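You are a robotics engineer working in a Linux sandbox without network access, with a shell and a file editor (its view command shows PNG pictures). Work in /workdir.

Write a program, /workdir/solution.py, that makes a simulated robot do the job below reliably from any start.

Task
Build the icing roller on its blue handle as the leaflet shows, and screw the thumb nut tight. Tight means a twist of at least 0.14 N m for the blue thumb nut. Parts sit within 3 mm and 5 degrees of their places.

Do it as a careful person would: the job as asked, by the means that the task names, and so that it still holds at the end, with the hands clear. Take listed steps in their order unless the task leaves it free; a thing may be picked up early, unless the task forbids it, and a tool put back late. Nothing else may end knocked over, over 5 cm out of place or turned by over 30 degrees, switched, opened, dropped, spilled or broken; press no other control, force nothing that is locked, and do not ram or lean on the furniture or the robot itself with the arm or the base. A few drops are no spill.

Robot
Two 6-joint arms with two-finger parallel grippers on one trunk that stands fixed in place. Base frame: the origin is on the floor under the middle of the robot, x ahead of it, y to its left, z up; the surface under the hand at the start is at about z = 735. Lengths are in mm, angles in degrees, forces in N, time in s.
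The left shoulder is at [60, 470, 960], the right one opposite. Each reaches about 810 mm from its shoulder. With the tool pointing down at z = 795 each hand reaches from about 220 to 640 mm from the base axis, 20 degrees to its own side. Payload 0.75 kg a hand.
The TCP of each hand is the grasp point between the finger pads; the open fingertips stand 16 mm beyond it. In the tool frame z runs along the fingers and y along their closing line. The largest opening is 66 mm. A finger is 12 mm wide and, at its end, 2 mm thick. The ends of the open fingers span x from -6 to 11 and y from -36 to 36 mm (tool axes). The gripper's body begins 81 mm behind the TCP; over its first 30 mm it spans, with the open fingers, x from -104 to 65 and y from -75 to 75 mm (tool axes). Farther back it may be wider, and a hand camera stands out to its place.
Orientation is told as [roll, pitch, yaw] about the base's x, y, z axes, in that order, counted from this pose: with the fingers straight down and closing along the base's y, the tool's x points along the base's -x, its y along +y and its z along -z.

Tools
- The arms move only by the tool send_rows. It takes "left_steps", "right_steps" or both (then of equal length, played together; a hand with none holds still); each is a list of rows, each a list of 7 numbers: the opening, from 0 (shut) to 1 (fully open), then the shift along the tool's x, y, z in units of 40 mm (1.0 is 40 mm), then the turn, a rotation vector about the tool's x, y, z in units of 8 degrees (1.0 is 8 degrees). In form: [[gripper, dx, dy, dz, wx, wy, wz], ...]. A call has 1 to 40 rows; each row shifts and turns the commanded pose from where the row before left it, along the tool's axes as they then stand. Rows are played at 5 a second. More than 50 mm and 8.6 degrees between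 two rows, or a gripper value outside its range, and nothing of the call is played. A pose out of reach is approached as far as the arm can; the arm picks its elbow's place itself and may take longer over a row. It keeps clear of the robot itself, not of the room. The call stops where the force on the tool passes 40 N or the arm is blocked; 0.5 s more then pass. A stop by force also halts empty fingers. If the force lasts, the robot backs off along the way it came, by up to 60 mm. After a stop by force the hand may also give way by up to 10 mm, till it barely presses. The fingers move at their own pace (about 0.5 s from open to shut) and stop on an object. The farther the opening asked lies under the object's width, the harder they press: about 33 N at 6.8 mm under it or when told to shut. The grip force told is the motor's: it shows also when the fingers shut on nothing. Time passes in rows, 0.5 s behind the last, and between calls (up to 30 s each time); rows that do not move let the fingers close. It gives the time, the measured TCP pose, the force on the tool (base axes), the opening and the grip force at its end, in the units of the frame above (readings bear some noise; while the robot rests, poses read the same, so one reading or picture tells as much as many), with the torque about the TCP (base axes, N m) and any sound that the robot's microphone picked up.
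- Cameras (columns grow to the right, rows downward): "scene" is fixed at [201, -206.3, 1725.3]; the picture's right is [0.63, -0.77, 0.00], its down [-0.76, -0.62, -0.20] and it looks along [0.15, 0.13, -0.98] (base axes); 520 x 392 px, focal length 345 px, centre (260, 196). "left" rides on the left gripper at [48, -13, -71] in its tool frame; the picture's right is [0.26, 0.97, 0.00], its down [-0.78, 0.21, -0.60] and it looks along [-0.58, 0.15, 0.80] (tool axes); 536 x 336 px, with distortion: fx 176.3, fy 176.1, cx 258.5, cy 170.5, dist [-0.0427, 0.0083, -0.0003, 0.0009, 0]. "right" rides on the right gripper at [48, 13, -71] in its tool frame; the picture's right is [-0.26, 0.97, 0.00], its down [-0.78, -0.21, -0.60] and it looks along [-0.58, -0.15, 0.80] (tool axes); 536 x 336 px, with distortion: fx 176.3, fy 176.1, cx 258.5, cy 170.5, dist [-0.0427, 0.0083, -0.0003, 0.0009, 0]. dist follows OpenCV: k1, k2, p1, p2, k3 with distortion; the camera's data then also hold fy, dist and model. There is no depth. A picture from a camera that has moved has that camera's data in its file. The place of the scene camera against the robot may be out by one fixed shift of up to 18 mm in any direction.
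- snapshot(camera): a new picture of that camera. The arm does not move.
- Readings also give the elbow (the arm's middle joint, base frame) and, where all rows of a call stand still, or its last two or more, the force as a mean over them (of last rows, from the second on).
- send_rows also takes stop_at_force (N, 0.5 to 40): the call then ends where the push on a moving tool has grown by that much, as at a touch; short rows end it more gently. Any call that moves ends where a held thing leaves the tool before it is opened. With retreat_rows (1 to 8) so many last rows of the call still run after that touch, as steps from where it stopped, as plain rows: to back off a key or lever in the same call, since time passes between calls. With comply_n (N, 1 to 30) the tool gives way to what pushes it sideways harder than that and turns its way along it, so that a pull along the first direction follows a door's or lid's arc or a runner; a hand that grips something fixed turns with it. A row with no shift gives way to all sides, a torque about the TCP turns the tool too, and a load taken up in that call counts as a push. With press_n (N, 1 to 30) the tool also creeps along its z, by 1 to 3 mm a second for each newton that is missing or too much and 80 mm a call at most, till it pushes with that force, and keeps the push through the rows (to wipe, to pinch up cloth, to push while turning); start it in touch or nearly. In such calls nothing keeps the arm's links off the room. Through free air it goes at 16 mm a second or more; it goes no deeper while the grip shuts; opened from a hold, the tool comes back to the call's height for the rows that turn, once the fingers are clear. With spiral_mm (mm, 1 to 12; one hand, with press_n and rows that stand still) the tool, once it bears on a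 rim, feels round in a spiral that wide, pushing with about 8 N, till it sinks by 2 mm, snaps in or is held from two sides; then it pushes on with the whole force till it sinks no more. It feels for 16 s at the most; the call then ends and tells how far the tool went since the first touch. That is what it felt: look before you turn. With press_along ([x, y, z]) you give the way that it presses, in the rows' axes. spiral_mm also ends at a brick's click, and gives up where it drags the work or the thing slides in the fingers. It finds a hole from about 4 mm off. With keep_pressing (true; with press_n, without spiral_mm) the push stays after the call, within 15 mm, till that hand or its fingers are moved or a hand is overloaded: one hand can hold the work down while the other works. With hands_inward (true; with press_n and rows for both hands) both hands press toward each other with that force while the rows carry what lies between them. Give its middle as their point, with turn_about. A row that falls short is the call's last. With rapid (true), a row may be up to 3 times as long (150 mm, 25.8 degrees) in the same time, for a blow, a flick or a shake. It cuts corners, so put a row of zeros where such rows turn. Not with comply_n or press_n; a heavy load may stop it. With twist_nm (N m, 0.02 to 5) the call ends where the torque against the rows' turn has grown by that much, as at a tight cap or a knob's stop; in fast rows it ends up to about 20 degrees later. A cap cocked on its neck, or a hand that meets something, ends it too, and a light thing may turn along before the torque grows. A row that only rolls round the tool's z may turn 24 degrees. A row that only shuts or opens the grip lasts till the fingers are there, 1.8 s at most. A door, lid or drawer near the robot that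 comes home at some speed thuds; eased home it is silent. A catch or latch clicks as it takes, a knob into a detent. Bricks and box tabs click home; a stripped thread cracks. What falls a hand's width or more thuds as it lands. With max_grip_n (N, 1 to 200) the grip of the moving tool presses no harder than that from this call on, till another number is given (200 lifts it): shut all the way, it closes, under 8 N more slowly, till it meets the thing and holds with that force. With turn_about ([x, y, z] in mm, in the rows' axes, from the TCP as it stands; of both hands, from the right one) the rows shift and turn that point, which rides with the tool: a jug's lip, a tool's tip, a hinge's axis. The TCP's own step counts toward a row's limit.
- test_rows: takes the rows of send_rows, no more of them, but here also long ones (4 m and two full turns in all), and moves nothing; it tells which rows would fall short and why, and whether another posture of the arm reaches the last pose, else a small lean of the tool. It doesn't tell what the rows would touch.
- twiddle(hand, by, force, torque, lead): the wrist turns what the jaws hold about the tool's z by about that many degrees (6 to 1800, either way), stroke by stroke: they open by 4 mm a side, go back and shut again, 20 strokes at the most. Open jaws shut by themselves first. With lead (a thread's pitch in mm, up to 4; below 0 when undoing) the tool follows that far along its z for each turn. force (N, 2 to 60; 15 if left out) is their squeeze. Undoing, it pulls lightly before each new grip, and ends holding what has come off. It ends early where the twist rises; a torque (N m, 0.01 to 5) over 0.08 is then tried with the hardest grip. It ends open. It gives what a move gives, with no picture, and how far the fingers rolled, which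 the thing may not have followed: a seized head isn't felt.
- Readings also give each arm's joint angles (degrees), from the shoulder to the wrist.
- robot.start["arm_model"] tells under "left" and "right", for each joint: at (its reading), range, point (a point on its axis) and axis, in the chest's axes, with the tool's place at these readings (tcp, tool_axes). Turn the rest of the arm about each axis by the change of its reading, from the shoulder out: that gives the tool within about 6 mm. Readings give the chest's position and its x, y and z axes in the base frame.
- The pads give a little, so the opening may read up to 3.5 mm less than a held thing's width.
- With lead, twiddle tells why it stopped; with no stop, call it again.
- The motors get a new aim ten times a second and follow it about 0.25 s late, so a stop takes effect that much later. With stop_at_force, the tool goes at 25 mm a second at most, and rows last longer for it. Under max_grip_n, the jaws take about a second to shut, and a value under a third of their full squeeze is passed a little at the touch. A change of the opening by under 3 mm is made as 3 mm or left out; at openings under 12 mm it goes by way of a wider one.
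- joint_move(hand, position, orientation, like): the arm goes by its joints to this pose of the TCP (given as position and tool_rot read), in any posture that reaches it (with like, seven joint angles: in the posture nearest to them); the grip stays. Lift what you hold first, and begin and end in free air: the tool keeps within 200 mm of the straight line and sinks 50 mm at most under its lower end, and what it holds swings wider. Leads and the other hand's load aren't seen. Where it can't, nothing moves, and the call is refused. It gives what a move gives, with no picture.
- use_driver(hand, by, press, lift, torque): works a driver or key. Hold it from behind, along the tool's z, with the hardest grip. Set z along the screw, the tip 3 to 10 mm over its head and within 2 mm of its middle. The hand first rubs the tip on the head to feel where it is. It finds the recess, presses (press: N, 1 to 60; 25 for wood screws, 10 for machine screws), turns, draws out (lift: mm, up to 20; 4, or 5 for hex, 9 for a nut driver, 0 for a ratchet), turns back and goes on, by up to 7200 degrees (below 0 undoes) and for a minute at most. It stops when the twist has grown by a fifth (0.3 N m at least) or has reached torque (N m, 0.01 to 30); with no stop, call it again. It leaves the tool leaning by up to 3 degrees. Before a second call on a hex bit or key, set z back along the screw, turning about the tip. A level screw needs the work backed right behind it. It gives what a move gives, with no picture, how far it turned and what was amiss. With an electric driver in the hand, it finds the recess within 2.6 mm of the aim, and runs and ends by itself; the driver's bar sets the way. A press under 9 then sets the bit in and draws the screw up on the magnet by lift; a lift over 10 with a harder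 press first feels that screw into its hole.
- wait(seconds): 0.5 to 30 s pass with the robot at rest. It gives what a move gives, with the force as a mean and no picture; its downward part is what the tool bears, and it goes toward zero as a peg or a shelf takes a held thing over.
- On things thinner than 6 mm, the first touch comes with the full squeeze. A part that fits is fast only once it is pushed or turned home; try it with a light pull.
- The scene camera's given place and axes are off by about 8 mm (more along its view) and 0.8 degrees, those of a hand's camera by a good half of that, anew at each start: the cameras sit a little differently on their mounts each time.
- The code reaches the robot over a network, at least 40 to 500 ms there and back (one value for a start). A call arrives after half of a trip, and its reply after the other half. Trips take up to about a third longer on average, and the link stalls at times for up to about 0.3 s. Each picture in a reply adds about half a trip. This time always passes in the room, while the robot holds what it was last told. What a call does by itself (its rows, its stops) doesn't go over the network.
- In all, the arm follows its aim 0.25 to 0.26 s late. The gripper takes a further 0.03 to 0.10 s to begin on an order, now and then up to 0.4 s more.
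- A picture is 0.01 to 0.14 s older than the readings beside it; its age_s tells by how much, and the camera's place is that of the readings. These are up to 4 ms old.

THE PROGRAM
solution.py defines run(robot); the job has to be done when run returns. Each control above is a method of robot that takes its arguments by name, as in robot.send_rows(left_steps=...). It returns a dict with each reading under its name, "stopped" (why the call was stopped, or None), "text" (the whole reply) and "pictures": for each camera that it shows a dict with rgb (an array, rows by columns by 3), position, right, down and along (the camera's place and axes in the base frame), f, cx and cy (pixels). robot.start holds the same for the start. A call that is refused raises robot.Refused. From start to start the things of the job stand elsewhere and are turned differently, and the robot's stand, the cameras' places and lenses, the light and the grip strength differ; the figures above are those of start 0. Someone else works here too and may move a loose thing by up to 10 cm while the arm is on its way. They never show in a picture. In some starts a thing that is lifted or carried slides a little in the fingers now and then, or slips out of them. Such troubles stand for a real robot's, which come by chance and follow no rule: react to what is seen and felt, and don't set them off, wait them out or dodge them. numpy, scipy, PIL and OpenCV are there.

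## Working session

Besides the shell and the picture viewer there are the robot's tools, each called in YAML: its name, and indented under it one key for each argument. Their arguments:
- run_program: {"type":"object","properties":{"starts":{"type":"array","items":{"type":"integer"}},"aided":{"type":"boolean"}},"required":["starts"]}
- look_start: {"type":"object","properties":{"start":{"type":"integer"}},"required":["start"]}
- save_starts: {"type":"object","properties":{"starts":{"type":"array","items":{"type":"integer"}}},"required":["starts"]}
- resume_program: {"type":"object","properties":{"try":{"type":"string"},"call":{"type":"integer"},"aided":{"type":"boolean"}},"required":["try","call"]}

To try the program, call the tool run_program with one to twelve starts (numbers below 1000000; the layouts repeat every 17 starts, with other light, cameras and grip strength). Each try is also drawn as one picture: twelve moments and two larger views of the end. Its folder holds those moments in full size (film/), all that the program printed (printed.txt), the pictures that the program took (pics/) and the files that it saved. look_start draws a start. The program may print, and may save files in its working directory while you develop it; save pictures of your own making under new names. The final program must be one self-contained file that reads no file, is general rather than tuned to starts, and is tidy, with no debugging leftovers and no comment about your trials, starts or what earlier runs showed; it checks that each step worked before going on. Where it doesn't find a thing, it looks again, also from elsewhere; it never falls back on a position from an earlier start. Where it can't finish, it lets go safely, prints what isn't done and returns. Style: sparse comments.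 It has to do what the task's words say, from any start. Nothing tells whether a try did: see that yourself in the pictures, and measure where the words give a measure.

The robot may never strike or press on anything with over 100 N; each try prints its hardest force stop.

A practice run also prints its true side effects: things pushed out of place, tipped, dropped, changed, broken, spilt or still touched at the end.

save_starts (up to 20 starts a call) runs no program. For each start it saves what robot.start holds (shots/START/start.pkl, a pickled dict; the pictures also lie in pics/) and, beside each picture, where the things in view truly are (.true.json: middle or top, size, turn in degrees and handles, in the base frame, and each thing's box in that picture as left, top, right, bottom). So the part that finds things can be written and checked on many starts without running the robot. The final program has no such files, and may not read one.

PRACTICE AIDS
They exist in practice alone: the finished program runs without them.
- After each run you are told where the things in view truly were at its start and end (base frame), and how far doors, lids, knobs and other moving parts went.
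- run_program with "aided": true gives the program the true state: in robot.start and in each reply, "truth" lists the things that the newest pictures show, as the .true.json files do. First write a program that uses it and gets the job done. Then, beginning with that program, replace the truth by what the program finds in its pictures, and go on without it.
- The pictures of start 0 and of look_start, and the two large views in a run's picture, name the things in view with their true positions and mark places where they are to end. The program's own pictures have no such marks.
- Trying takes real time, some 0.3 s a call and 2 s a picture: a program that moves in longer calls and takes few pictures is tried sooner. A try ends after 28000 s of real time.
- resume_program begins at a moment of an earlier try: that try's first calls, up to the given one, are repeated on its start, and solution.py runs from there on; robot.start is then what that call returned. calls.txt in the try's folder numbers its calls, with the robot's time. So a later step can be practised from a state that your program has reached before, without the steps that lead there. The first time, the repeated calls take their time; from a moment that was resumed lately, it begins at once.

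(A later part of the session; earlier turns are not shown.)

```bash
cd /workdir && wc -l src.py && sed -n 1,420p src.py
```

```text
1226 src.py
"""Builds the icing roller on its handle and screws the thumb nut tight."""
import cv2
import numpy as np
from scipy.optimize import least_squares
from scipy.spatial.transform import Rotation
from scipy.special import expit

TABLE = 735.
UP = np.array([0., 0., 1.])
DOWN = np.diag([-1., 1., -1.])
LEAFLET = ['white', 'pink', 'black', 'teal', 'black', 'purple', 'white', 'blue']
NUT = LEAFLET[-1]
# Radius of the top face, radius of the side, height, radius of the bore: from afar, and along the sharp edges.
SHAPE = {'white': (25., 25., 16., 5.5), 'black': (12.6, 12.6, 16., 5.8), 'teal': (20.05, 20.1, 16., 5.5),
         'rose': (20.1, 20.4, 16., 5.6), 'orange': (20.8, 20.8, 16., 5.2), 'blue': (14.85, 14.85, 17., 4.45)}
EDGES = {'white': (24.8, 24.85, 16., 5.35), 'black': (12.85, 12.85, 16., 5.7), 'teal': (20.4, 20.5, 16., 5.45),
         'pink': (20.2, 20.65, 16., 5.55), 'purple': (20.15, 20.35, 16., 5.7), 'blue': (15.3, 15.3, 17., 4.4),
         'collar': (15.1, 15.1, 3., 0.)}
HUE = {'pink': 'rose', 'purple': 'rose'}
BLOCK_TOP, COLLAR_TOP, ROD_TOP = TABLE + 50, TABLE + 84.5, TABLE + 209
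NUT_SEAT, TIGHT = TABLE + 206.7, .14
HOVER, STROKE = 60., 290.
# Places to look from: bearing and distance from the shoulder, height, roll of the hand.
STATIONS = [((25, 330, 1045, 10), (55, 400, 1040, 130), (68, 380, 1040, 20), (45, 420, 1040, -60)),
            ((35, 420, 1030, 90), (60, 470, 1020, -20), (40, 300, 1030, -30))]
OFFSETS = [(0, 0), (0, 0), (2, 0), (-2, 0), (0, 2), (0, -2), (2.5, 2.5), (-2.5, 2.5), (-2.5, -2.5), (2.5, -2.5)]
PLATFORM_EDGE, PLATFORM_TOP = 175., TABLE + 98

UPPER_ARM, FOREARM, HAND = 305.85, 300., 199.75
JOINT_LOW = np.array([-170., -85., 14., -165., 12., -165.])
JOINT_HIGH = np.array([170., 79., 160., 165., 121., 165.])
FRICTION = np.array([.18, 1.15, .6, .22, .25, .25])
# Outline of a finger as the hand's camera sees it, y counted from the pad.
FINGER = np.array([[14.34, 13.88, -12.], [8.53, .32, 17.85], [-1.52, -.09, 16.79], [-16.44, 4.01, -25.]])
# Spread of an arm's errors: joint zeros, shoulder place, shoulder tilt, camera place, camera turn.
ARM_SPREAD = np.r_[1, 1, 1, 3, 3, 3, 3, 3, 3, .3, .3, 4, 4, 4, .35, .35, .35]
SCENE_SPREAD = np.r_[10, 10, 12, .8, .8, .8]

norm = np.linalg.norm


def unit(v):
    return v / norm(v, axis=-1, keepdims=True)


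def turn(degrees):
    return Rotation.from_rotvec(degrees, degrees=True).as_matrix()


def spin(axis, degrees):
    angle = np.radians(degrees)
    R = np.zeros(np.shape(angle) + (3, 3))
    j, k = (axis + 1) % 3, (axis + 2) % 3
    R[..., axis, axis] = 1
    R[..., j, j] = R[..., k, k] = np.cos(angle)
    R[..., k, j], R[..., j, k] = np.sin(angle), -np.sin(angle)
    return R


def frame(axis):
    x = unit(np.cross([0., 1., 0.], axis))
    return np.c_[x, np.cross(axis, x), axis]


def circle(radius, n=32):
    angle = np.linspace(0, 2 * np.pi, n, endpoint=False)
    return radius * np.c_[np.cos(angle), np.sin(angle), np.zeros(n)]


def grow(mask, by):
    shape = cv2.getStructuringElement(cv2.MORPH_ELLIPSE, (2 * abs(by) + 1,) * 2)
    return (cv2.dilate if by > 0 else cv2.erode)(mask.astype(np.uint8), shape) > 0


def balls(low, high, radius=11):
    sides = [np.linspace(a + radius, b - radius, int((b - a - 2 * radius) / 20) + 2) for a, b in zip(low, high)]
    centres = np.stack(np.meshgrid(*sides), -1).reshape(-1, 3)
    return np.c_[centres, np.full(len(centres), radius)]


HAND_BALLS = np.vstack([balls((-23, -77, -100), (23, 77, -77)), balls((-28, -30, -200), (28, 30, -100)),
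                        balls((-112, -25, -140), (-28, 25, -97))])


def forward(q):
    """Elbow, wrist, TCP and tool axes, counted from the shoulder."""
    q = np.moveaxis(q, -1, 0)
    upper = spin(2, q[0]) @ spin(1, q[1])
    fore = upper @ spin(1, q[2])
    R = fore @ spin(2, q[3]) @ spin(1, q[4]) @ spin(2, q[5])
    elbow = UPPER_ARM * upper[..., 2]
    wrist = elbow + FOREARM * fore[..., 2]
    return elbow, wrist, wrist + HAND * R[..., 2], R


def inverse(p, R):
    wrist = p - HAND * R[..., 2]
    far = norm(wrist, axis=-1)
    elbow = np.arccos(np.clip((far ** 2 - UPPER_ARM ** 2 - FOREARM ** 2) / (2 * UPPER_ARM * FOREARM), -1, 1))
    lift = np.arccos(wrist[..., 2] / far) - np.arctan2(FOREARM * np.sin(elbow), UPPER_ARM + FOREARM * np.cos(elbow))
    q = np.degrees([np.arctan2(wrist[..., 1], wrist[..., 0]), lift, elbow])
    M = np.swapaxes(spin(2, q[0]) @ spin(1, q[1] + q[2]), -1, -2) @ R
    rest = [np.arctan2(M[..., 1, 2], M[..., 0, 2]), np.arccos(np.clip(M[..., 2, 2], -1, 1)),
            np.arctan2(M[..., 2, 1], -M[..., 2, 0])]
    return np.stack([*q, *np.degrees(rest)], -1)


class View:
    """A picture, its camera's place, and its colours measured against the table's wood."""

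    def __init__(self, picture, source, reading):
        self.source, self.reading = source, reading
        self.focal = np.array([picture['f'], picture.get('fy', picture['f'])])
        self.centre = np.array([picture['cx'], picture['cy']])
        self.lens = np.array(picture.get('dist', [0.] * 5), float)
        self.rgb = np.asarray(picture['rgb'], np.uint8)
        self.size = np.array(self.rgb.shape[1::-1])
        self.classify(self.rgb.astype(np.float32))
        self.locate()

    @property
    def light(self):
        return cv2.LUT(self.rgb, 255 * np.linspace(0, 1, 256, dtype=np.float32) ** 2.2)

    def locate(self):
        self.p, self.R = self.source.camera(self.reading, self.source.error)

    def classify(self, rgb):
        log = np.log(cv2.GaussianBlur(rgb, (0, 0), .7) + 4)
        red, blue, level = log[..., 0] - log[..., 1], log[..., 2] - log[..., 1], log[..., 1]
        wood = (red > .02) & (red < .36) & (blue < -.15) & (blue > -.5) & (red - blue > .3) & (level > 4.3)
        if wood.sum() < 500:
            wood[:] = True
        wood = np.hypot(red - np.median(red[wood]), blue - np.median(blue[wood])) < .09
        wood &= level > np.percentile(level[wood], 75) - .7 if wood.any() else True
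        planes = np.dstack([red, blue, level, np.ones_like(red)])
        small = cv2.resize(planes * wood[..., None], None, fx=.25, fy=.25, interpolation=cv2.INTER_AREA)
        local = cv2.GaussianBlur(small, (0, 0), 4) + .03 * cv2.GaussianBlur(small, (0, 0), 16)
        local += 1e-4 * small.mean((0, 1)) + 1e-12
        red, blue, level = np.moveaxis(planes[..., :3] - cv2.resize(local[..., :3] / local[..., 3:], red.shape[::-1]), 2, 0)
        chroma, hue = np.hypot(red, blue), np.degrees(np.arctan2(blue, red)) % 360
        self.bluish = blue - red
        self.wood = (chroma < .13) & (level > -.6)
        self.walnut = (level < -.2) & (red > -.04) & (blue < .18) & (red + blue > .06)
        self.dark = (level < -1) & (np.hypot(red + .13, blue - .24) < .2)
        self.masks = {
            'white': (chroma > .15) & (chroma < .47) & (hue > 100) & (hue < 145) & (level > -.25),
            'black': (level < -.5) & (chroma < .5) & (red < .05) & (blue > .05),
            'rose': (chroma > .27 + .13 * (hue > 85)) & (hue > 28) & (hue < 105) & (level > -1.7),
            'blue': (chroma > .47) & (hue > 115) & (hue < 152) & (level > -1.5),
            'teal': (chroma > .5) & (hue >= 152) & (hue < 185) & (level > -1.5),
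            'orange': (chroma > .28) & (hue > 285) & (hue < 335) & (level > -.9)}

    def project(self, points):
        local = (points - self.p) @ self.R
        x, y = np.moveaxis(local[..., :2] / np.maximum(local[..., 2:], 1e-3), -1, 0)
        r = x * x + y * y
        k1, k2, p1, p2, k3 = self.lens
        gain = 1 + r * (k1 + r * (k2 + r * k3))
        bent = np.stack([x * gain + 2 * p1 * x * y + p2 * (r + 2 * x * x),
                         y * gain + 2 * p2 * x * y + p1 * (r + 2 * y * y)], -1)
        return np.clip(bent * self.focal + self.centre, -3000, 3000)

    def rays(self, pixels):
        flat = ((pixels - self.centre) / self.focal).reshape(-1, 1, 2)
        flat = cv2.undistortPointsIter(flat, np.eye(3), self.lens, None, None, (3, 30, 1e-9)).reshape(pixels.shape)
        return np.concatenate([flat, np.ones_like(flat[..., :1])], -1) @ self.R.T

    def sample(self, image, pixels):
        flat = pixels.astype(np.float32).reshape(-1, pixels.shape[-2], 2)
        values = cv2.remap(image.astype(np.float32), flat, None, cv2.INTER_LINEAR)
        return values.reshape(pixels.shape[:-1] + image.shape[2:])

    def shows(self, mask, points):
        return self.sample(mask, self.project(points))

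    def meet(self, point, z):
        return self.p + (point - self.p) * (z - self.p[2]) / (point[2] - self.p[2])

    def outline(self, top, shape, axis=UP):
        rim = top + circle(shape[1]) @ frame(axis).T
        return cv2.convexHull(self.project(np.vstack([rim, rim - shape[2] * axis])).astype(np.float32))[:, 0]

    def fill(self, polygon):
        mask = np.zeros(self.wood.shape, np.uint8)
        return cv2.fillConvexPoly(mask, np.round(polygon).astype(np.int32), 1) > 0


def ring_layers(rays, eye, top, axis, shape, blur):
    """How much each pixel shows of a ring's faces and its background, with terms for their shading."""
    face_radius, side_radius, height, bore = shape
    axes = frame(axis)
    eye, rays = (eye - top) @ axes, rays @ axes
    slope = rays[..., :2] / np.minimum(rays[..., 2:], -1e-3)
    upper, drop = eye[:2] - slope * eye[2], -slope * height
    nearest = upper + drop * np.clip(-(upper * drop).sum(-1) / ((drop * drop).sum(-1) + 1e-9), 0, 1)[..., None]

    def within(offset, *radii):
        r = np.hypot(offset[..., 0], offset[..., 1]) + 1e-6
        sharp = 1.7 / blur / (np.hypot(*np.gradient(r)) + 1e-6)
        return [r] + [expit((radius - r) * sharp) for radius in radii]

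    _, face, hole = within(upper, face_radius, bore)
    r, body = within(nearest, side_radius)
    through = within(upper + drop, bore)[1] * hole
    body = np.maximum(body, face)
    back, side, face = 1 - body, body - face, face - hole
    u, v = np.moveaxis(np.clip(upper / face_radius, -3, 3), -1, 0)
    return np.stack([face, side, hole - through, through, back, face * u, face * v, side * nearest[..., 0] / r,
                     side * nearest[..., 1] / r, back * u, back * v,
                     back * np.exp(-np.maximum(r - side_radius, 0) / 5)], -1).reshape(-1, 12)


def fit_layers(layers, pixels, usable, prior):
    """Fits the parameters of a drawing to the pixels; the colours of its layers are free."""
    x, weight = np.zeros(len(prior)), usable * 1.
    for step in range(14):
        drawn = layers(x)
        weighted = drawn * weight[:, None]
        spread = np.linalg.solve(weighted.T @ drawn + .01 * np.eye(drawn.shape[1]), weighted.T)
        colours = spread @ pixels
        miss = pixels - drawn @ colours
        square = (miss * miss).sum(1)
        noise = max(np.median(square[usable]), 12)
        weight = usable / (1 + square / (noise * (9 if step > 2 else 40)))
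        root = np.sqrt(weight / noise)[:, None]
        slopes = [(layers(x + .05 * e) - drawn) @ colours / .05 for e in np.eye(len(x))]
        J = np.array([((s - drawn @ (spread @ s)) * root).ravel() for s in slopes])
        change = np.linalg.solve(J @ J.T + np.diag(prior), J @ (miss * root).ravel() - prior * x)
        x += change / max(1, abs(change).max() / 1.5)
        if step > 3 and abs(change).max() < .02:
            break
    return x, colours, np.sqrt(square[usable].mean())


class Sight:
    """A point found in a view; the errors are in pixels and as a share of the range."""

    def __init__(self, view, kind, point, across, along):
        self.view, self.kind, self.thing = view, kind, None
        self.local = (point - view.p) @ view.R
        self.across = np.hypot(across / view.focal[0], .25 / norm(self.local))
        self.along, self.residual = along, 0.

    @property
    def point(self):
        return self.view.p + self.view.R @ self.local


def fit_ring(view, kind, top, axis=UP):
    shape = SHAPE[kind]
    outline = view.outline(top, shape, axis)
    size = np.sqrt(cv2.contourArea(outline) / np.pi)
    if not 2.5 < size < 110:
        return None
    pad, stride = int(4 + size * .2), 1 + int(size / 28)
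    low = np.maximum(outline.min(0) - pad, 0).astype(int)
    high = np.minimum(outline.max(0) + pad + 1, view.size).astype(int)
    if (high - low).min() < 6 * stride:
        return None
    window = np.s_[low[1]:high[1]:stride, low[0]:high[0]:stride]
    rays = view.rays(np.dstack(np.mgrid[window][::-1]))
    inside = view.fill(outline)
    around = grow(inside, pad) & ~grow(inside, 3)
    foreign = ~view.wood & around
    if kind != 'black':
        foreign |= view.dark & ~grow(inside, -int(size * .55))
    usable = (grow(inside, pad) & ~grow(foreign, 1))[window].ravel()
    if usable.sum() < 40 or not around.any():
        return None
    far = norm(top - view.p)
    steps = frame((top - view.p) / far) * [far / view.focal[0], far / view.focal[0], far / size]

    def layers(x):
        return ring_layers(rays, view.p, top + steps @ x[:3], axis, shape, np.exp(x[3] / 2) / stride)

    x, colours, miss = fit_layers(layers, view.light[window].reshape(-1, 3), usable, np.array([.02, .02, .1, 1]))
    sight = Sight(view, kind, top + steps @ x[:3], .3, (.05 if kind == 'black' else .012) + .15 / size)
    sight.miss = miss / (norm(colours[0] - colours[4]) + 1)
    sight.seen = usable @ layers(x)[:, :4].sum(1) * (stride + stride * x[2] / size) ** 2 / (np.pi * size ** 2)
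    sight.on_wood = view.wood[around].mean()
    sight.bluish = np.median(view.shows(view.bluish, sight.point + circle(.6 * shape[0]) @ frame(axis).T))
    return sight


def find_rings(view, slack):
    sights = []
    for kind, mask in view.masks.items():
        shape = SHAPE[kind]
        level = TABLE + shape[2]
        mask = cv2.morphologyEx(mask.astype(np.uint8), cv2.MORPH_OPEN, np.ones((3, 3), np.uint8))
        for contour in cv2.findContours(mask, cv2.RETR_EXTERNAL, cv2.CHAIN_APPROX_NONE)[0]:
            moments = cv2.moments(cv2.convexHull(contour))
            if len(contour) < 12 or moments['m00'] < 12:
                continue
            ray = unit(view.rays(np.array([moments['m10'], moments['m01']]) / moments['m00']))
            if ray[2] > -.4:
                continue
            rise = UP * (2 if kind == 'white' else 8)
            middle = view.meet(view.p + ray, level - rise[2])
            if not (100 < middle[0] < 800 and abs(middle[1]) < 750):
                continue
            share = (moments['m00'] + len(contour) / 2) / cv2.contourArea(view.outline(middle + rise, shape))
            if not .45 < share < 1.9:
                continue
            sight = fit_ring(view, kind, view.p + (middle - view.p) / np.sqrt(share if share > .9 else 1) + rise)
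            sight = sight and fit_ring(view, kind, sight.point)
            if sight and sight.miss < .33 and sight.seen > .6 and sight.on_wood > .3:
                if abs(np.log((view.p[2] - sight.point[2]) / (view.p[2] - level))) < slack + 2 * sight.along:
                    sights.append(sight)
    return sights


def trace_ring(view, kind, middle, axes, reach, hidden=None):
    """Fits a near ring by its edges, within reach along its axes and in tilt about its y.

    Gives its middle, the tilt, and the share of the edges that agree."""
    face, side, height, bore = EDGES[kind]
    eye, ring, half = (view.p - middle) @ axes, circle(1, 48), UP * height / 2
    points = [face * ring + half, (side * ring - half)[ring @ eye > side]]
    points = np.vstack(points + [bore * ring[::2] + half] * (bore > 0))
    reach, light = np.array(reach, float), view.light

    def pixels(x, points=points):
        tilted = points @ np.swapaxes(spin(1, x[..., 3]), -1, -2)
        return view.project(middle + (tilted + x[..., None, :3]) @ axes.T)

    base = pixels(np.zeros(4))
    normal = unit((pixels(np.zeros(4), points + .001 * np.cross(UP, points)) - base)[:, ::-1] * [1, -1])
    shown = np.ones(len(points), bool) if hidden is None else view.sample(hidden, base) < .5
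    cell = 1.6 * norm(eye) / view.focal[0]
    steps = [np.linspace(-r, r, 2 * int(r / s) + 1) * (r >= s) for r, s in zip(reach, (cell, cell, 1.5 * cell, 6))]
    grid = np.stack(np.meshgrid(*steps), -1).reshape(-1, 4)
    tried, smooth = pixels(grid), np.log(cv2.GaussianBlur(light, (0, 0), .8) + 3)
    jump = norm(view.sample(smooth, tried + 1.5 * normal) - view.sample(smooth, tried - 1.5 * normal), axis=-1)
    x = grid[(np.sqrt(np.minimum(jump, 1))[:, shown].mean(1) - .01 * ((grid / reach) ** 2).sum(1)).argmax()]
    for width in (3.5, 3, 2.5):
        start = pixels(x)
        profile = view.sample(light, start[:, None] + np.linspace(-width, width, 17)[:, None] * normal[:, None])
        a, b = profile[:, :2].mean(1, keepdims=True), profile[:, -2:].mean(1, keepdims=True)
        share = ((profile - a) * (b - a)).sum(2) / (((b - a) ** 2).sum(2) + 1e-6)
        edge = width - width / 8 * (np.clip(share, 0, 1).sum(1) - .5)
        contrast = norm(np.log((b + 3) / (a + 3))[:, 0], axis=1)
        weight = shown * np.minimum(contrast / .5, 1) * (abs(np.diff(share)).sum(1) < 1.6)

        def misses(x):
            return ((pixels(x) - start) * normal).sum(1) - edge

        x = least_squares(lambda x: np.r_[weight * misses(x), .6 * x / reach], x, loss='cauchy', f_scale=.4).x
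    return middle + axes @ x[:3], x[3], ((weight > .3) & (abs(misses(x)) < .7))[shown].mean()


def find_fingers(view, arm):
    """How far the hand's camera sits from its drawn place, by the outlines of the fingers."""
    points, along = [], []
    for side in (1, -1):
        corners = (FINGER + [0, arm.opening / 2, 0]) * [1, side, 1]
        for a, b, n, end in zip(corners, corners[1:], (10, 4, 10), (.08, .25, .08)):
            points.append(np.linspace(a + end * (b - a), b - end * (b - a), n))
            along.append(np.tile((b - a) * side, (n, 1)))
    points, along = np.vstack(points), np.vstack(along)

    def pixels(shift, tool=points):
        return view.project(view.p + (tool - shift - arm.eye) @ arm.eye_axes @ view.R.T)

    base = pixels(0)
    normal = unit((pixels(0, points + .01 * along) - base)[:, ::-1] * [1, -1])
    normal *= -np.sign(normal[12, 0] * (base[12, 0] - base[36, 0]))
    grey = view.light.mean(2)
    smooth = np.log(cv2.GaussianBlur(grey, (0, 0), 1) + 2.5)
    shifts = np.mgrid[-14:15:1.5, -14:15:1.5, -14:15:2].reshape(3, -1).T
    tried = pixels(shifts[:, None])
    step = view.sample(smooth, tried + 3 * normal) - view.sample(smooth, tried - 3 * normal)
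    shift = shifts[np.minimum(step, 1.5).mean(1).argmax()]
    for width in (5, 3.5, 3):
        start = pixels(shift)
        profile = view.sample(grey, start[:, None] + np.linspace(-width, width, 25)[:, None] * normal[:, None])
        finger, beyond = profile[:, :3].mean(1, keepdims=True), profile[:, -3:].mean(1, keepdims=True)
        edge = width - width / 12 * (np.clip((profile - finger) / (beyond - finger + 1e-6), 0, 1).sum(1) - .5)
        clear = (beyond > 3 * finger)[:, 0]
        if clear.sum() < 36:
            return None
        fit = least_squares(lambda s: (((pixels(s) - start) * normal).sum(1) - edge)[clear], shift,
                            loss='soft_l1', f_scale=.3)
        shift = fit.x
    return shift if fit.fun.std() < .6 else None


class Failed(Exception):
    pass


class Lost(Exception):
    pass


class SceneCamera:
    spread = SCENE_SPREAD

    def __init__(self):
        self.error, self.known = np.zeros(6), 0

    @staticmethod
    def reading(picture):
        axes = Rotation.from_matrix(np.c_[picture['right'], picture['down'], picture['along']])
        return np.r_[picture['position'], axes.as_rotvec(degrees=True)]

    @staticmethod
    def camera(reading, error):
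        return reading[..., :3] + error[:3], turn(error[3:]) @ turn(reading[..., 3:])

    def misfit(self, error):
        return error / self.spread


class Arm:
    """One arm. Joint vectors are as the motors read them; poses are the true ones."""
    spread = ARM_SPREAD

    def __init__(self, robot, name):
```

```bash
cd /workdir && cat dev/tail.py && ls runs dev
```

```text
# ---- dev tail ----
import pickle as _pickle, traceback as _tb, os as _os, time as _time
np.set_printoptions(precision=1, suppress=True, linewidth=170)
RESUME = None
_lines, _say = [], print


def print(*a):
    _lines.append(' '.join(map(str, a)))
    if _REPLAY: _say(_lines[-1])


_REPLAY = False
_add = World.add


def _slim(self, view):
    for old in self.views[-1:]:
        old.rgb = old.bluish = None; old.masks = {'white': old.masks['white']}
    return _add(self, view)


World.add = _slim


def _bare(r):
    return {**r, 'pictures': {c: {**p, 'rgb': None} for c, p in r.get('pictures', {}).items()}}


def _full(run, n, r):
    d = '/workdir/runs/%s/pics/' % run
    files = [f for f in sorted(_os.listdir(d), key=lambda f: int(f.split('_')[0])) if f.endswith('png') and not f.startswith('000')]
    return {**r, 'pictures': {c: {**p, 'rgb': cv2.imread(d + files[n])[..., ::-1].copy() if p['rgb'] is None else p['rgb']} for c, p in r.get('pictures', {}).items()}}


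class Logged:
    def __init__(self, robot, past=None):
        self._r, self.Refused, self.past = robot, robot.Refused, past or []
        self.start = past[0][2] if past else robot.start
        self.log, self.truth, self.t = [('start', None, dict(self.start))], self.start.get('truth'), 0

    def __getattr__(self, name):
        def call(**k):
            n = len(self.log)
            if n < len(self.past):
                assert self.past[n][0] == name, ('replay differs', n, name, self.past[n][0])
                r = _full(RESUME[0], sum(e[0] == 'snapshot' for e in self.log), self.past[n][2])
            else:
                r = getattr(self._r, name)(**k)
            self.log.append((name, k, r if RESUME else _bare(r)))
            self.truth, self.t = r.get('truth', self.truth), r.get('t', self.t)
            if [l for l in r.get('text', '').split('\n') if any(w in l for w in ('sound', 'heard', 'thud', 'crack', 'click'))]: print('  [call %d]' % n, r['text'].split('\n')[-3:])
            if (r.get('stopped') or 'out of reach' in r.get('text', '')) and 'twist_nm' not in k:
                print('  [call %d %s] %s' % (n, name, ' | '.join(l for l in r['text'].split('\n') if 'stopped' in l or 'reach' in l)[:230]))
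            return r
        return call


def _trace(name, show):
    f = getattr(Job, name)

    def g(self, *a, **k):
        r = f(self, *a, **k)
        print('%4d t%4.0f %s %s' % (len(self.robot.log) - 1, self.robot.t, name, show(self, r, *a)))
        return r
    setattr(Job, name, g)


def _true_off(j):
    T = j.robot.truth
    if not T: return ''
    H = [np.array(x['centre']) for x in T if 'handle' in x['name']]
    C = [np.array(x['centre']) for x in T if x['centre'][2] > 945 and ('ring' in x['name'] or 'spacer' in x['name'] or 'nut' in x['name'])]
    return 'true off %s' % (min(C, key=lambda c: norm(c - H[0])) - H[0] - [0, 0, 110]) if H and C else ''


def _ld(a): return '' if not a.load else 'held %s lean %.1f op %.1f' % (a.load.middle, a.load.lean, a.opening)


_trace('find_rod', lambda j, r: '%s %s res %s parts %s' % (j.builder.name, j.world.rod.top, np.array([s.residual for s in j.world.rod.sights]), ' '.join('%s%.0f' % (t.colour()[:3], t.weight()) for t in j.world.parts())))
_trace('search', lambda j, r, k: k)
_trace('pick', lambda j, r, arm, part, kind, p, R: '%s %s %s %s %s' % (kind, arm.name, part.top[:2], r, _ld(arm)))
_trace('put_down', lambda j, r, arm: j.last_seen)
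_trace('line_up', lambda j, r, off, *a: '%s %s %s %s' % (off, _ld(j.builder), 'None' if r is None else j.builder.pose()[0] - r[0], _true_off(j)))
_trace('nut_height', lambda j, r, m: '%.1f tq %.2f q6 %.0f' % (r, j.builder.twist, j.builder.q[5]))
_trace('on_stack', lambda j, r, k: '%s %s' % (k, r))
_run = run


def run(robot):
    past = _pickle.load(open('/workdir/runs/%s/log.pkl' % RESUME[0], 'rb'))[:RESUME[1] + 1] if RESUME else None
    r = Logged(robot, past)
    t = _time.process_time()
    try:
        _run(r)
    except Exception:
        print(_tb.format_exc()[-900:])
    if not _REPLAY:
        _pickle.dump(r.log, open('log.pkl', 'wb'))
        open('trace.txt', 'w').write('\n'.join(_lines) + '\n')
        _say(_lines[-1][-500:], '| cpu %.0f s' % (_time.process_time() - t))
dev:
base.py
cal0.pkl
cal24.pkl
cal29.pkl
cal3.pkl
calls.py
edge.py
exp0.py
exp1.py
exp2.py
fake.py
kin.py
layouts.pkl
lib.py
mont.py
p.sh
replay.py
rp.py
src_ctx2.py
t1.py
t10.py
t11.py
t12.py
t13.py
t14.py
t15.py
t16.py
t17.py
t18.py
t19.py
t2.py
t20.py
t21.py
t3.py
t4.py
t5.py
t6.py
t7.py
t8.py
t9.py
tail.py
vis.py

runs:
002_start0
005_start0
006_start0
006_start24
006_start29
006_start3
007_start0
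008_start0
008_start3
009_start0
009_start6
009_start8
011_start8
012_start8
013_start0
013_start10
013_start12
013_start3
013_start6
```

```bash
cd /workdir && sed -n 420,820p src.py
```

```text
    def __init__(self, robot, name):
        side = 1 if name == 'left' else -1
        self.robot, self.name, self.side = robot, name, side
        self.shoulder = np.array([60., 470. * side, 960.])
        self.eye = np.array([48., -12.75 * side, -70.7])
        right, along = unit(np.array([[.256 * side, .9667, 0.], [-.5769, .1528 * side, .8024]]))
        self.eye_axes = np.c_[right, np.cross(along, right), along]
        self.error, self.known, self.finger_shifts = np.zeros(len(self.spread)), 0, []
        self.lag = np.zeros((3, 6))
        self.grip, self.load = 1., None
        self.note(robot.start)
        self.aim, self.aim_known = self.q - self.sag(self.q), False

    def note(self, reply):
        rpy = reply[self.name + '_tool_rot']
        axes = Rotation.from_euler('xyz', rpy, degrees=True).as_matrix() @ DOWN
        self.q = inverse(np.array(reply[self.name + '_position']) - self.shoulder, axes)
        self.opening = reply[self.name + '_opening']
        self.reply = reply

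    def chain(self, q, error):
        tilt = turn(np.r_[error[9:11], 0])
        *points, R = forward(q + error[:6])
        return [self.shoulder + error[6:9] + p @ tilt.T for p in points] + [tilt @ R]

    def pose(self, q=None):
        return self.chain(self.q if q is None else q, self.error)[2:]

    def joints(self, p, R):
        tilt = turn(np.r_[self.error[9:11], 0])
        return inverse((p - self.shoulder - self.error[6:9]) @ tilt, tilt.T @ R) - self.error[:6]

    def camera(self, q, error):
        p, R = self.chain(q, error)[2:]
        return p + R @ (self.eye + error[11:14]), R @ turn(error[14:]) @ self.eye_axes

    def misfit(self, error):
        if not self.finger_shifts:
            return error / self.spread
        tip = np.array([4., 0., 8.]) - self.eye
        seen = tip - np.median(self.finger_shifts, axis=0)
        return np.r_[error / self.spread, ((tip - error[11:14]) @ turn(error[14:]) - seen) / .4]

    def body(self, q, opening):
        """Balls that fill the hand, what it holds and the arm."""
        pad = opening / 2
        finger = np.array([[3.5, pad + 1.5, 13, 5.5], [3, pad + 4, 2, 9], [1, pad + 5, -12, 10.9], [0, pad + 8, -22, 15],
                           [0, pad + 8, -36, 20], [0, pad + 7, -55, 25]])
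        balls = [finger, finger * [1, -1, 1, 1], HAND_BALLS, np.c_[self.eye + [[5, 0, -9], [-12, 0, -17]], [15, 11]]]
        if self.load:
            balls.append(np.c_[np.vstack([circle(15, 6), [0, 0, 0]]) + [2, 0, 12], np.full(7, 10)])
        balls = np.vstack(balls)
        elbow, wrist, p, R = self.chain(q, self.error)
        share = np.linspace(0, 1, 14)[:, None]
        links = elbow[..., None, :] + share * (wrist - elbow)[..., None, :]
        points = np.concatenate([p[..., None, :] + balls[:, :3] @ np.swapaxes(R, -1, -2), links], -2)
        return points, np.r_[balls[:, 3], np.full(14, 27)]

    def reaches(self, q):
        return ((q > JOINT_LOW) & (q < JOINT_HIGH)).all(-1)

    def above(self, azimuth, radius, z, roll):
        """Joints for an upright tool, by its bearing and distance from the shoulder."""
        q = inverse(spin(2, azimuth) @ [radius, 0, z - self.shoulder[2]], DOWN)
        return np.r_[q[:5], roll]

    @staticmethod
    def sag(q):
        droop = np.zeros(np.shape(q))
        droop[..., 1] = .0032 * norm(forward(q)[2][..., :2], axis=-1)
        droop[..., 2] = .25
        return droop

    def call(self, tool, **arguments):
        reply = getattr(self.robot, tool)(**arguments)
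        self.note(reply)
        if reply.get('stopped') or 'out of reach' in reply.get('text', ''):
            self.aim, self.aim_known = self.q.copy(), False
            return False
        return True

    def play(self, aims, **options):
        """Sends the commanded pose through these joint vectors; tells whether all rows ran."""
        aims = np.vstack([self.aim, aims])
        while True:
            p, R = forward(aims)[2:]
            shift = np.einsum('nij,ni->nj', R[:-1], np.diff(p, axis=0))
            twist = Rotation.from_matrix(R[:-1].transpose(0, 2, 1) @ R[1:]).as_rotvec(degrees=True)
            long = np.flatnonzero((norm(shift, axis=1) > 48) | (norm(twist, axis=1) > 8.4))
            if not len(long):
                break
            aims = np.insert(aims, long + 1, (aims[long] + aims[long + 1]) / 2, axis=0)
        rows = np.c_[np.full(len(shift), self.grip), shift / 40, twist / 8].tolist()
        for i in range(0, len(rows), 40):
            if not self.call('send_rows', **{self.name + '_steps': rows[i:i + 40]}, **options):
                return False
        self.aim = aims[-1]
        return True

    def follow(self, path, learn=True, **options):
        """Leads each joint by its friction along the path, then takes the lead off so that it rests."""
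        heading, last, aims = np.zeros(6, int), self.q.copy(), []
        for q, droop in zip(path, self.sag(path)):
            moving = abs(q - last) > .06
            heading = np.where(moving, np.sign(q - last), heading).astype(int)
            last = np.where(moving, q, last)
            aims.append(q - droop + FRICTION * heading - self.lag[heading, range(6)])
        rest = path[-1] - droop - (self.lag[1] + self.lag[-1]) / 2
        done = self.play(np.vstack([aims, aims[-1], rest]), **options)
        if done and learn:
            self.lag[heading, range(6)] += .5 * np.clip(self.q - path[-1], -1, 1) * (heading != 0)
            self.lag[0] = (self.lag[1] + self.lag[-1]) / 2
        return done

    def sweep(self, *goals):
        """Rows for a path that is straight in the joints from goal to goal."""
        parts = []
        for a, b in zip((self.q,) + goals, goals):
            p, R = forward(np.linspace(a, b, 9))[2:]
            angle = Rotation.from_matrix(R[:-1].transpose(0, 2, 1) @ R[1:]).magnitude().max()
            rows = 8 * max(norm(np.diff(p, axis=0), axis=1).max() / 32, np.degrees(angle) / 7.5)
            parts.append(np.linspace(a, b, int(rows) + 2)[1:])
        return np.vstack(parts)

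    def line(self, p, R, step):
        start, axes = self.pose()
        share = np.linspace(0, 1, int(norm(p - start) / step) + 2)[1:, None]
        swing = Rotation.from_matrix(R @ axes.T).as_rotvec(degrees=True)
        return self.joints(start + share * (p - start), turn(np.minimum(3 * share, 1) * swing) @ axes)

    def settle(self, p, R, within, tries=5):
        for _ in range(tries):
            miss = self.pose()[0] - p
            if np.hypot(norm(miss[:2]), miss[2] / 1.5) < within or not self.follow(self.joints(p, R)[None]):
                break
        return norm((self.pose()[0] - p)[:2])

    def renew_aim(self):
        """Sets the commanded pose outright; only in free air."""
        if not self.aim_known:
            aim = np.clip(self.q - self.sag(self.q), JOINT_LOW, JOINT_HIGH)
            p, R = forward(aim)[2:]
            rpy = Rotation.from_matrix(R @ DOWN).as_euler('xyz', degrees=True)
            if self.call('joint_move', hand=self.name, position=(p + self.shoulder).tolist(), orientation=rpy.tolist(),
                         like=list(self.reply[self.name + '_joint angles'])):
                self.aim, self.aim_known = aim, True

    def set_opening(self, width, **options):
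        self.grip = float(np.clip(width / 66, 0, 1))
        self.play(self.aim[None], **options)

    def roll(self, by, pace, **options):
        """Turns the last joint alone; tells whether it went all the way."""
        count = int(abs(by) / pace) + 1
        for done in range(0, count, 38):
            rows = min(38, count - done)
            steps = [[self.grip, 0, 0, 0, 0, 0, by / count / 8]] * rows + [[self.grip] + [0] * 6] * 2
            if not self.call('send_rows', **{self.name + '_steps': steps}, **options):
                return False
            self.aim = self.aim + np.eye(6)[5] * by * rows / count
        return True

    @property
    def twist(self):
        return self.reply[self.name + '_wrist_torque'][2]


class Load:
    """A held part: its middle in the tool's axes, and the tool's lean that sets it upright."""

    def __init__(self, kind, middle, lean):
        self.kind, self.middle, self.lean = kind, middle, lean

    def measure(self, view, arm):
        p, R = arm.pose()
        axes = R @ spin(1, -self.lean) @ DOWN
        middle, tilt, share = trace_ring(view, self.kind, p + R @ self.middle, axes, (11, 1, 11, 25))
        if abs(tilt) < 5:
            middle, tilt, share = trace_ring(view, self.kind, middle, axes, (2, 1, 3, .1))
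        if share > .33:
            self.middle, self.lean = (middle - p) @ R, self.lean - tilt
        return share > .33


class Thing:
    def __init__(self, kind, top):
        self.kind, self.top, self.level, self.gone, self.sights = kind, top, top[2], False, []

    def weight(self):
        return sum((1 if isinstance(s.view.source, Arm) else .3) / (1 + (s.residual / 2) ** 2) for s in self.sights)

    def colour(self):
        if self.kind != 'rose':
            return self.kind
        return 'purple' if np.median([s.bluish for s in self.sights]) > .43 else 'pink'


class World:
    """Where the parts lie and how arms and cameras are out of true, fitted together to all sights."""

    def __init__(self, sources):
        self.sources, self.things, self.views = sources, [], []
        self.rod, self.stacked = None, 0
        self.bare, self.unknown = np.zeros((160, 280), bool), np.zeros((160, 280))

    def parts(self, kind=None):
        return [t for t in self.things if not t.gone and t.kind in SHAPE and kind in (None, t.kind)]

    def add(self, view):
        settled = view.source.known >= 3
        sights = [s for s in find_rings(view, .06 if settled else .16) if not self.is_handle(s)]
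        self.views.append(view)
        if not settled and self.match(view, sights, 4., 11.) >= 2:
            self.adjust(30, 10, 4)
            for thing in self.things:
                thing.sights = [s for s in thing.sights if s.view is not view]
            sights = find_rings(view, .07)
        matched = self.match(view, sights, 2., 0.) if self.things else len(sights)
        if settled or matched >= 3:
            for sight in sights:
                if sight.thing is None:
                    sight.thing = Thing(sight.kind, view.meet(sight.point, TABLE + SHAPE[sight.kind][2]))
                    sight.thing.sights.append(sight)
                    self.things.append(sight.thing)
        view.source.known += matched >= 3
        self.adjust(6, 3)
        if view.source.known:
            self.prune(view)
        return sights

    def match(self, view, sights, tolerance, largest_turn):
        """Pairs sights with known parts, after the turn of the camera that pairs the most."""
        pairs = [(s, t) for s in sights for t in self.parts(s.kind)]
        if not pairs:
            return 0
        seen = unit(np.array([s.point for s, _ in pairs]) - view.p)
        offsets = np.array([t.top for _, t in pairs]) - view.p
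        known = unit(offsets)
        limit = np.maximum(np.radians(tolerance), 6 / norm(offsets, axis=1))
        turns = [np.zeros(3)] + [w for w in np.degrees(np.cross(seen, known)) if norm(w) < largest_turn]
        misses = [norm(seen @ turn(w).T - known, axis=1) / limit for w in turns]
        best = max(misses, key=lambda m: np.maximum(1 - m * m, 0).sum())
        taken = []
        for i in np.argsort(best):
            sight, thing = pairs[i]
            if best[i] < 1 and sight.thing is None and thing not in taken:
                sight.thing = thing
                thing.sights.append(sight)
                taken.append(thing)
        return len(taken)

    def prune(self, view):
        for thing in self.parts():
            face = thing.top + circle(.6 * SHAPE[thing.kind][0], 12)
            if all(s.view is not view for s in thing.sights) and view.shows(view.wood, face).mean() > .45:
                thing.gone = view.shows(view.masks[thing.kind], face).max() < .5
        parts = self.parts()
        for i, old in enumerate(parts):
            for new in parts[i + 1:]:
                if new.kind == old.kind and norm(new.top - old.top) < 22:
                    old.gone = True

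    def adjust(self, *scales):
        things = [t for t in self.things if t.sights]
        sights = [s for t in things for s in t.sights]
        if not sights:
            return
        owner = np.array([i for i, t in enumerate(things) for _ in t.sights])
        tops = np.array([t.top for t in things])
        free = np.array([300, 300, 1e-3])
        level = np.array([t.level for t in things])
        local = np.array([s.local for s in sights])
        across, along = np.array([[s.across, s.along] for s in sights]).T
        groups = [np.flatnonzero([s.view.source is source for s in sights]) for source in self.sources]
        readings = np.array([s.view.reading for s in sights])
        ends = np.cumsum([len(source.error) for source in self.sources])

        def misses(x):
            *errors, moved = np.split(x, ends)
            points = tops + moved.reshape(-1, 3) * free
            expected = np.zeros_like(local)
            for source, error, group in zip(self.sources, errors, groups):
                if len(group):
                    p, R = source.camera(readings[group], error)
                    expected[group] = np.einsum('ni,nij->nj', points[owner[group]] - p, R)
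            miss = np.c_[(unit(expected) - unit(local)) / across[:, None],
                         np.log(norm(expected, axis=1) / norm(local, axis=1)) / along]
            priors = [source.misfit(error) for source, error in zip(self.sources, errors)]
            drift = (points - np.c_[tops[:, :2], level]) / free
            return np.concatenate([miss.ravel(), *priors, drift.ravel()])

        x = np.concatenate([source.error for source in self.sources] + [np.zeros(tops.size)])
        for scale in scales + scales[-1:]:
            now = misses(x)
            size = norm(now[:4 * len(sights)].reshape(-1, 4), axis=1)
            weight = np.ones(len(now))
            weight[:4 * len(sights)] = np.repeat(1 / (1 + (size / scale) ** 2), 4)
            J = np.array([misses(x + 1e-4 * e) - now for e in np.eye(len(x))]) / 1e-4
            x = x - np.linalg.solve((J * weight) @ J.T, (J * weight) @ now)
        *errors, moved = np.split(x, ends)
        for source, error in zip(self.sources, errors):
            source.error = error
        for thing, top in zip(things, tops + moved.reshape(-1, 3) * free):
            thing.top = top
        for sight, miss in zip(sights, size):
            sight.residual = miss
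        for view in self.views:
            view.locate()

    def candidates(self, kind):
        """The parts of a kind that lie on the table, the best attested first."""
        parts = [t for t in self.parts() if t.sights and t.colour() == kind and not self.at_rod(t.top)]
        return sorted(parts, key=lambda t: -t.weight())

    def at_rod(self, point):
        return self.rod is not None and norm((point - self.rod.top)[:2]) < 40

    def is_handle(self, sight):
        if self.rod is None:
            return False
        points = np.array([sight.view.meet(sight.point, z) for z in np.arange(TABLE, self.stack_top + 9, 8)])
        return norm((points - self.rod.top)[:, :2], axis=1).min() < 24

    def map_table(self):
        """How high unknown things may stand: twice their distance from table that was seen bare."""
        cells = np.mgrid[100:900:5., -700:700:5., TABLE:TABLE + 1].reshape(3, 160, 280).transpose(1, 2, 0)
        bare = np.zeros(cells.shape[:2], bool)
        for view in self.views:
            if view.source.known:
                bare |= view.shows(grow(view.wood & ~view.walnut, -1), cells) > .5
        self.bare = bare.copy()
        for x, y, radius, _ in self.cylinders():
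            bare |= np.hypot(cells[..., 0] - x, cells[..., 1] - y) < radius + 12
        gap = 5 * cv2.distanceTransform((~bare).astype(np.uint8), cv2.DIST_L2, 5)
        self.unknown = np.where(gap > 6, np.clip(2 * gap + 10, 0, 275), 0)

    @staticmethod
    def cell(points):
        index = np.clip(np.round((points[..., :2] - [100, -700]) / 5).astype(int), 0, [159, 279])
        return index[..., 0], index[..., 1]

    def cylinders(self, skip=None):
        found = [(*t.top[:2], SHAPE[t.kind][1] + 1, t.top[2]) for t in self.parts()
                 if t is not skip and t.weight() > .5 and not self.at_rod(t.top)]
        if self.rod is not None:
            levels = [(46, BLOCK_TOP), (17, COLLAR_TOP), (5, ROD_TOP)] + [(25, self.stack_top)] * (self.stacked > 0)
            found += [(*self.rod.top[:2], radius, top) for radius, top in levels[:2 if skip is self.rod else 4]]
        return found

    @property
    def stack_top(self):
        return COLLAR_TOP + 16 * self.stacked

    def clearance(self, arm, q, skip, opening):
        """Least gap from the arm to known things, and how deep the hand dips into space not seen free."""
        points, radii = arm.body(q, opening)
        x, y, z = np.moveaxis(points, -1, 0)

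        def beyond(a, b):
            return np.hypot(np.maximum(a, 0), np.maximum(b, 0)) + np.minimum(np.maximum(a, b), 0)

        gap = np.minimum(beyond(x - PLATFORM_EDGE, z - PLATFORM_TOP), z - TABLE + 30 * (radii < 11))
        for cx, cy, radius, top in self.cylinders(skip):
            gap = np.minimum(gap, beyond(np.hypot(x - cx, y - cy) - radius, z - top))
        height = self.unknown[self.cell(points)]
        dip = np.where((height > 0) & (radii < 26), TABLE + height + radii - z, 0)
        return (gap - radii).min(-1), np.maximum(dip, 0).max(-1)

    def find_handle(self):
        """The place where the views agree on a white collar over a dark block on bare table."""
        grid = np.mgrid[220:700:4., -500:500:4., 0:1].reshape(3, -1).T
        score = np.zeros(len(grid))
        for view in self.views:
            if view.source.known:
                collar = view.shows(view.masks['white'], grid[:, None] + circle(10, 6) + COLLAR_TOP * UP)
                block = view.shows(view.walnut, grid[:, None] + circle(26, 8) + BLOCK_TOP * UP)
                table = view.shows(view.wood & ~view.walnut, grid[:, None] + circle(70, 12) + TABLE * UP)
                score += collar.mean(1) * block.mean(1) * table.mean(1)
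        return grid[score.argmax()] + COLLAR_TOP * UP if score.max() > 1.2 else None

    def rod_mask(self, view, down_to):
        tip = np.r_[self.rod.top[:2], ROD_TOP]
        return grow(view.fill(view.outline(tip, (0, 7.5, ROD_TOP - down_to))), 1)


class Job:
    def __init__(self, robot):
        self.robot = robot
        self.arms = [Arm(robot, 'right'), Arm(robot, 'left')]
        self.scene = SceneCamera()
        self.world = World(self.arms + [self.scene])
        self.builder, self.last_seen = None, np.array([400., 0., TABLE])

    def picture(self, arm):
        return View(self.robot.snapshot(camera=arm.name)['pictures'][arm.name], arm, arm.q.copy())

    def look(self, arm):
        view = self.picture(arm)
        if len(arm.finger_shifts) < 5 and arm.opening > 60:
            shift = find_fingers(view, arm)
            arm.finger_shifts += [] if shift is None else [shift]
```

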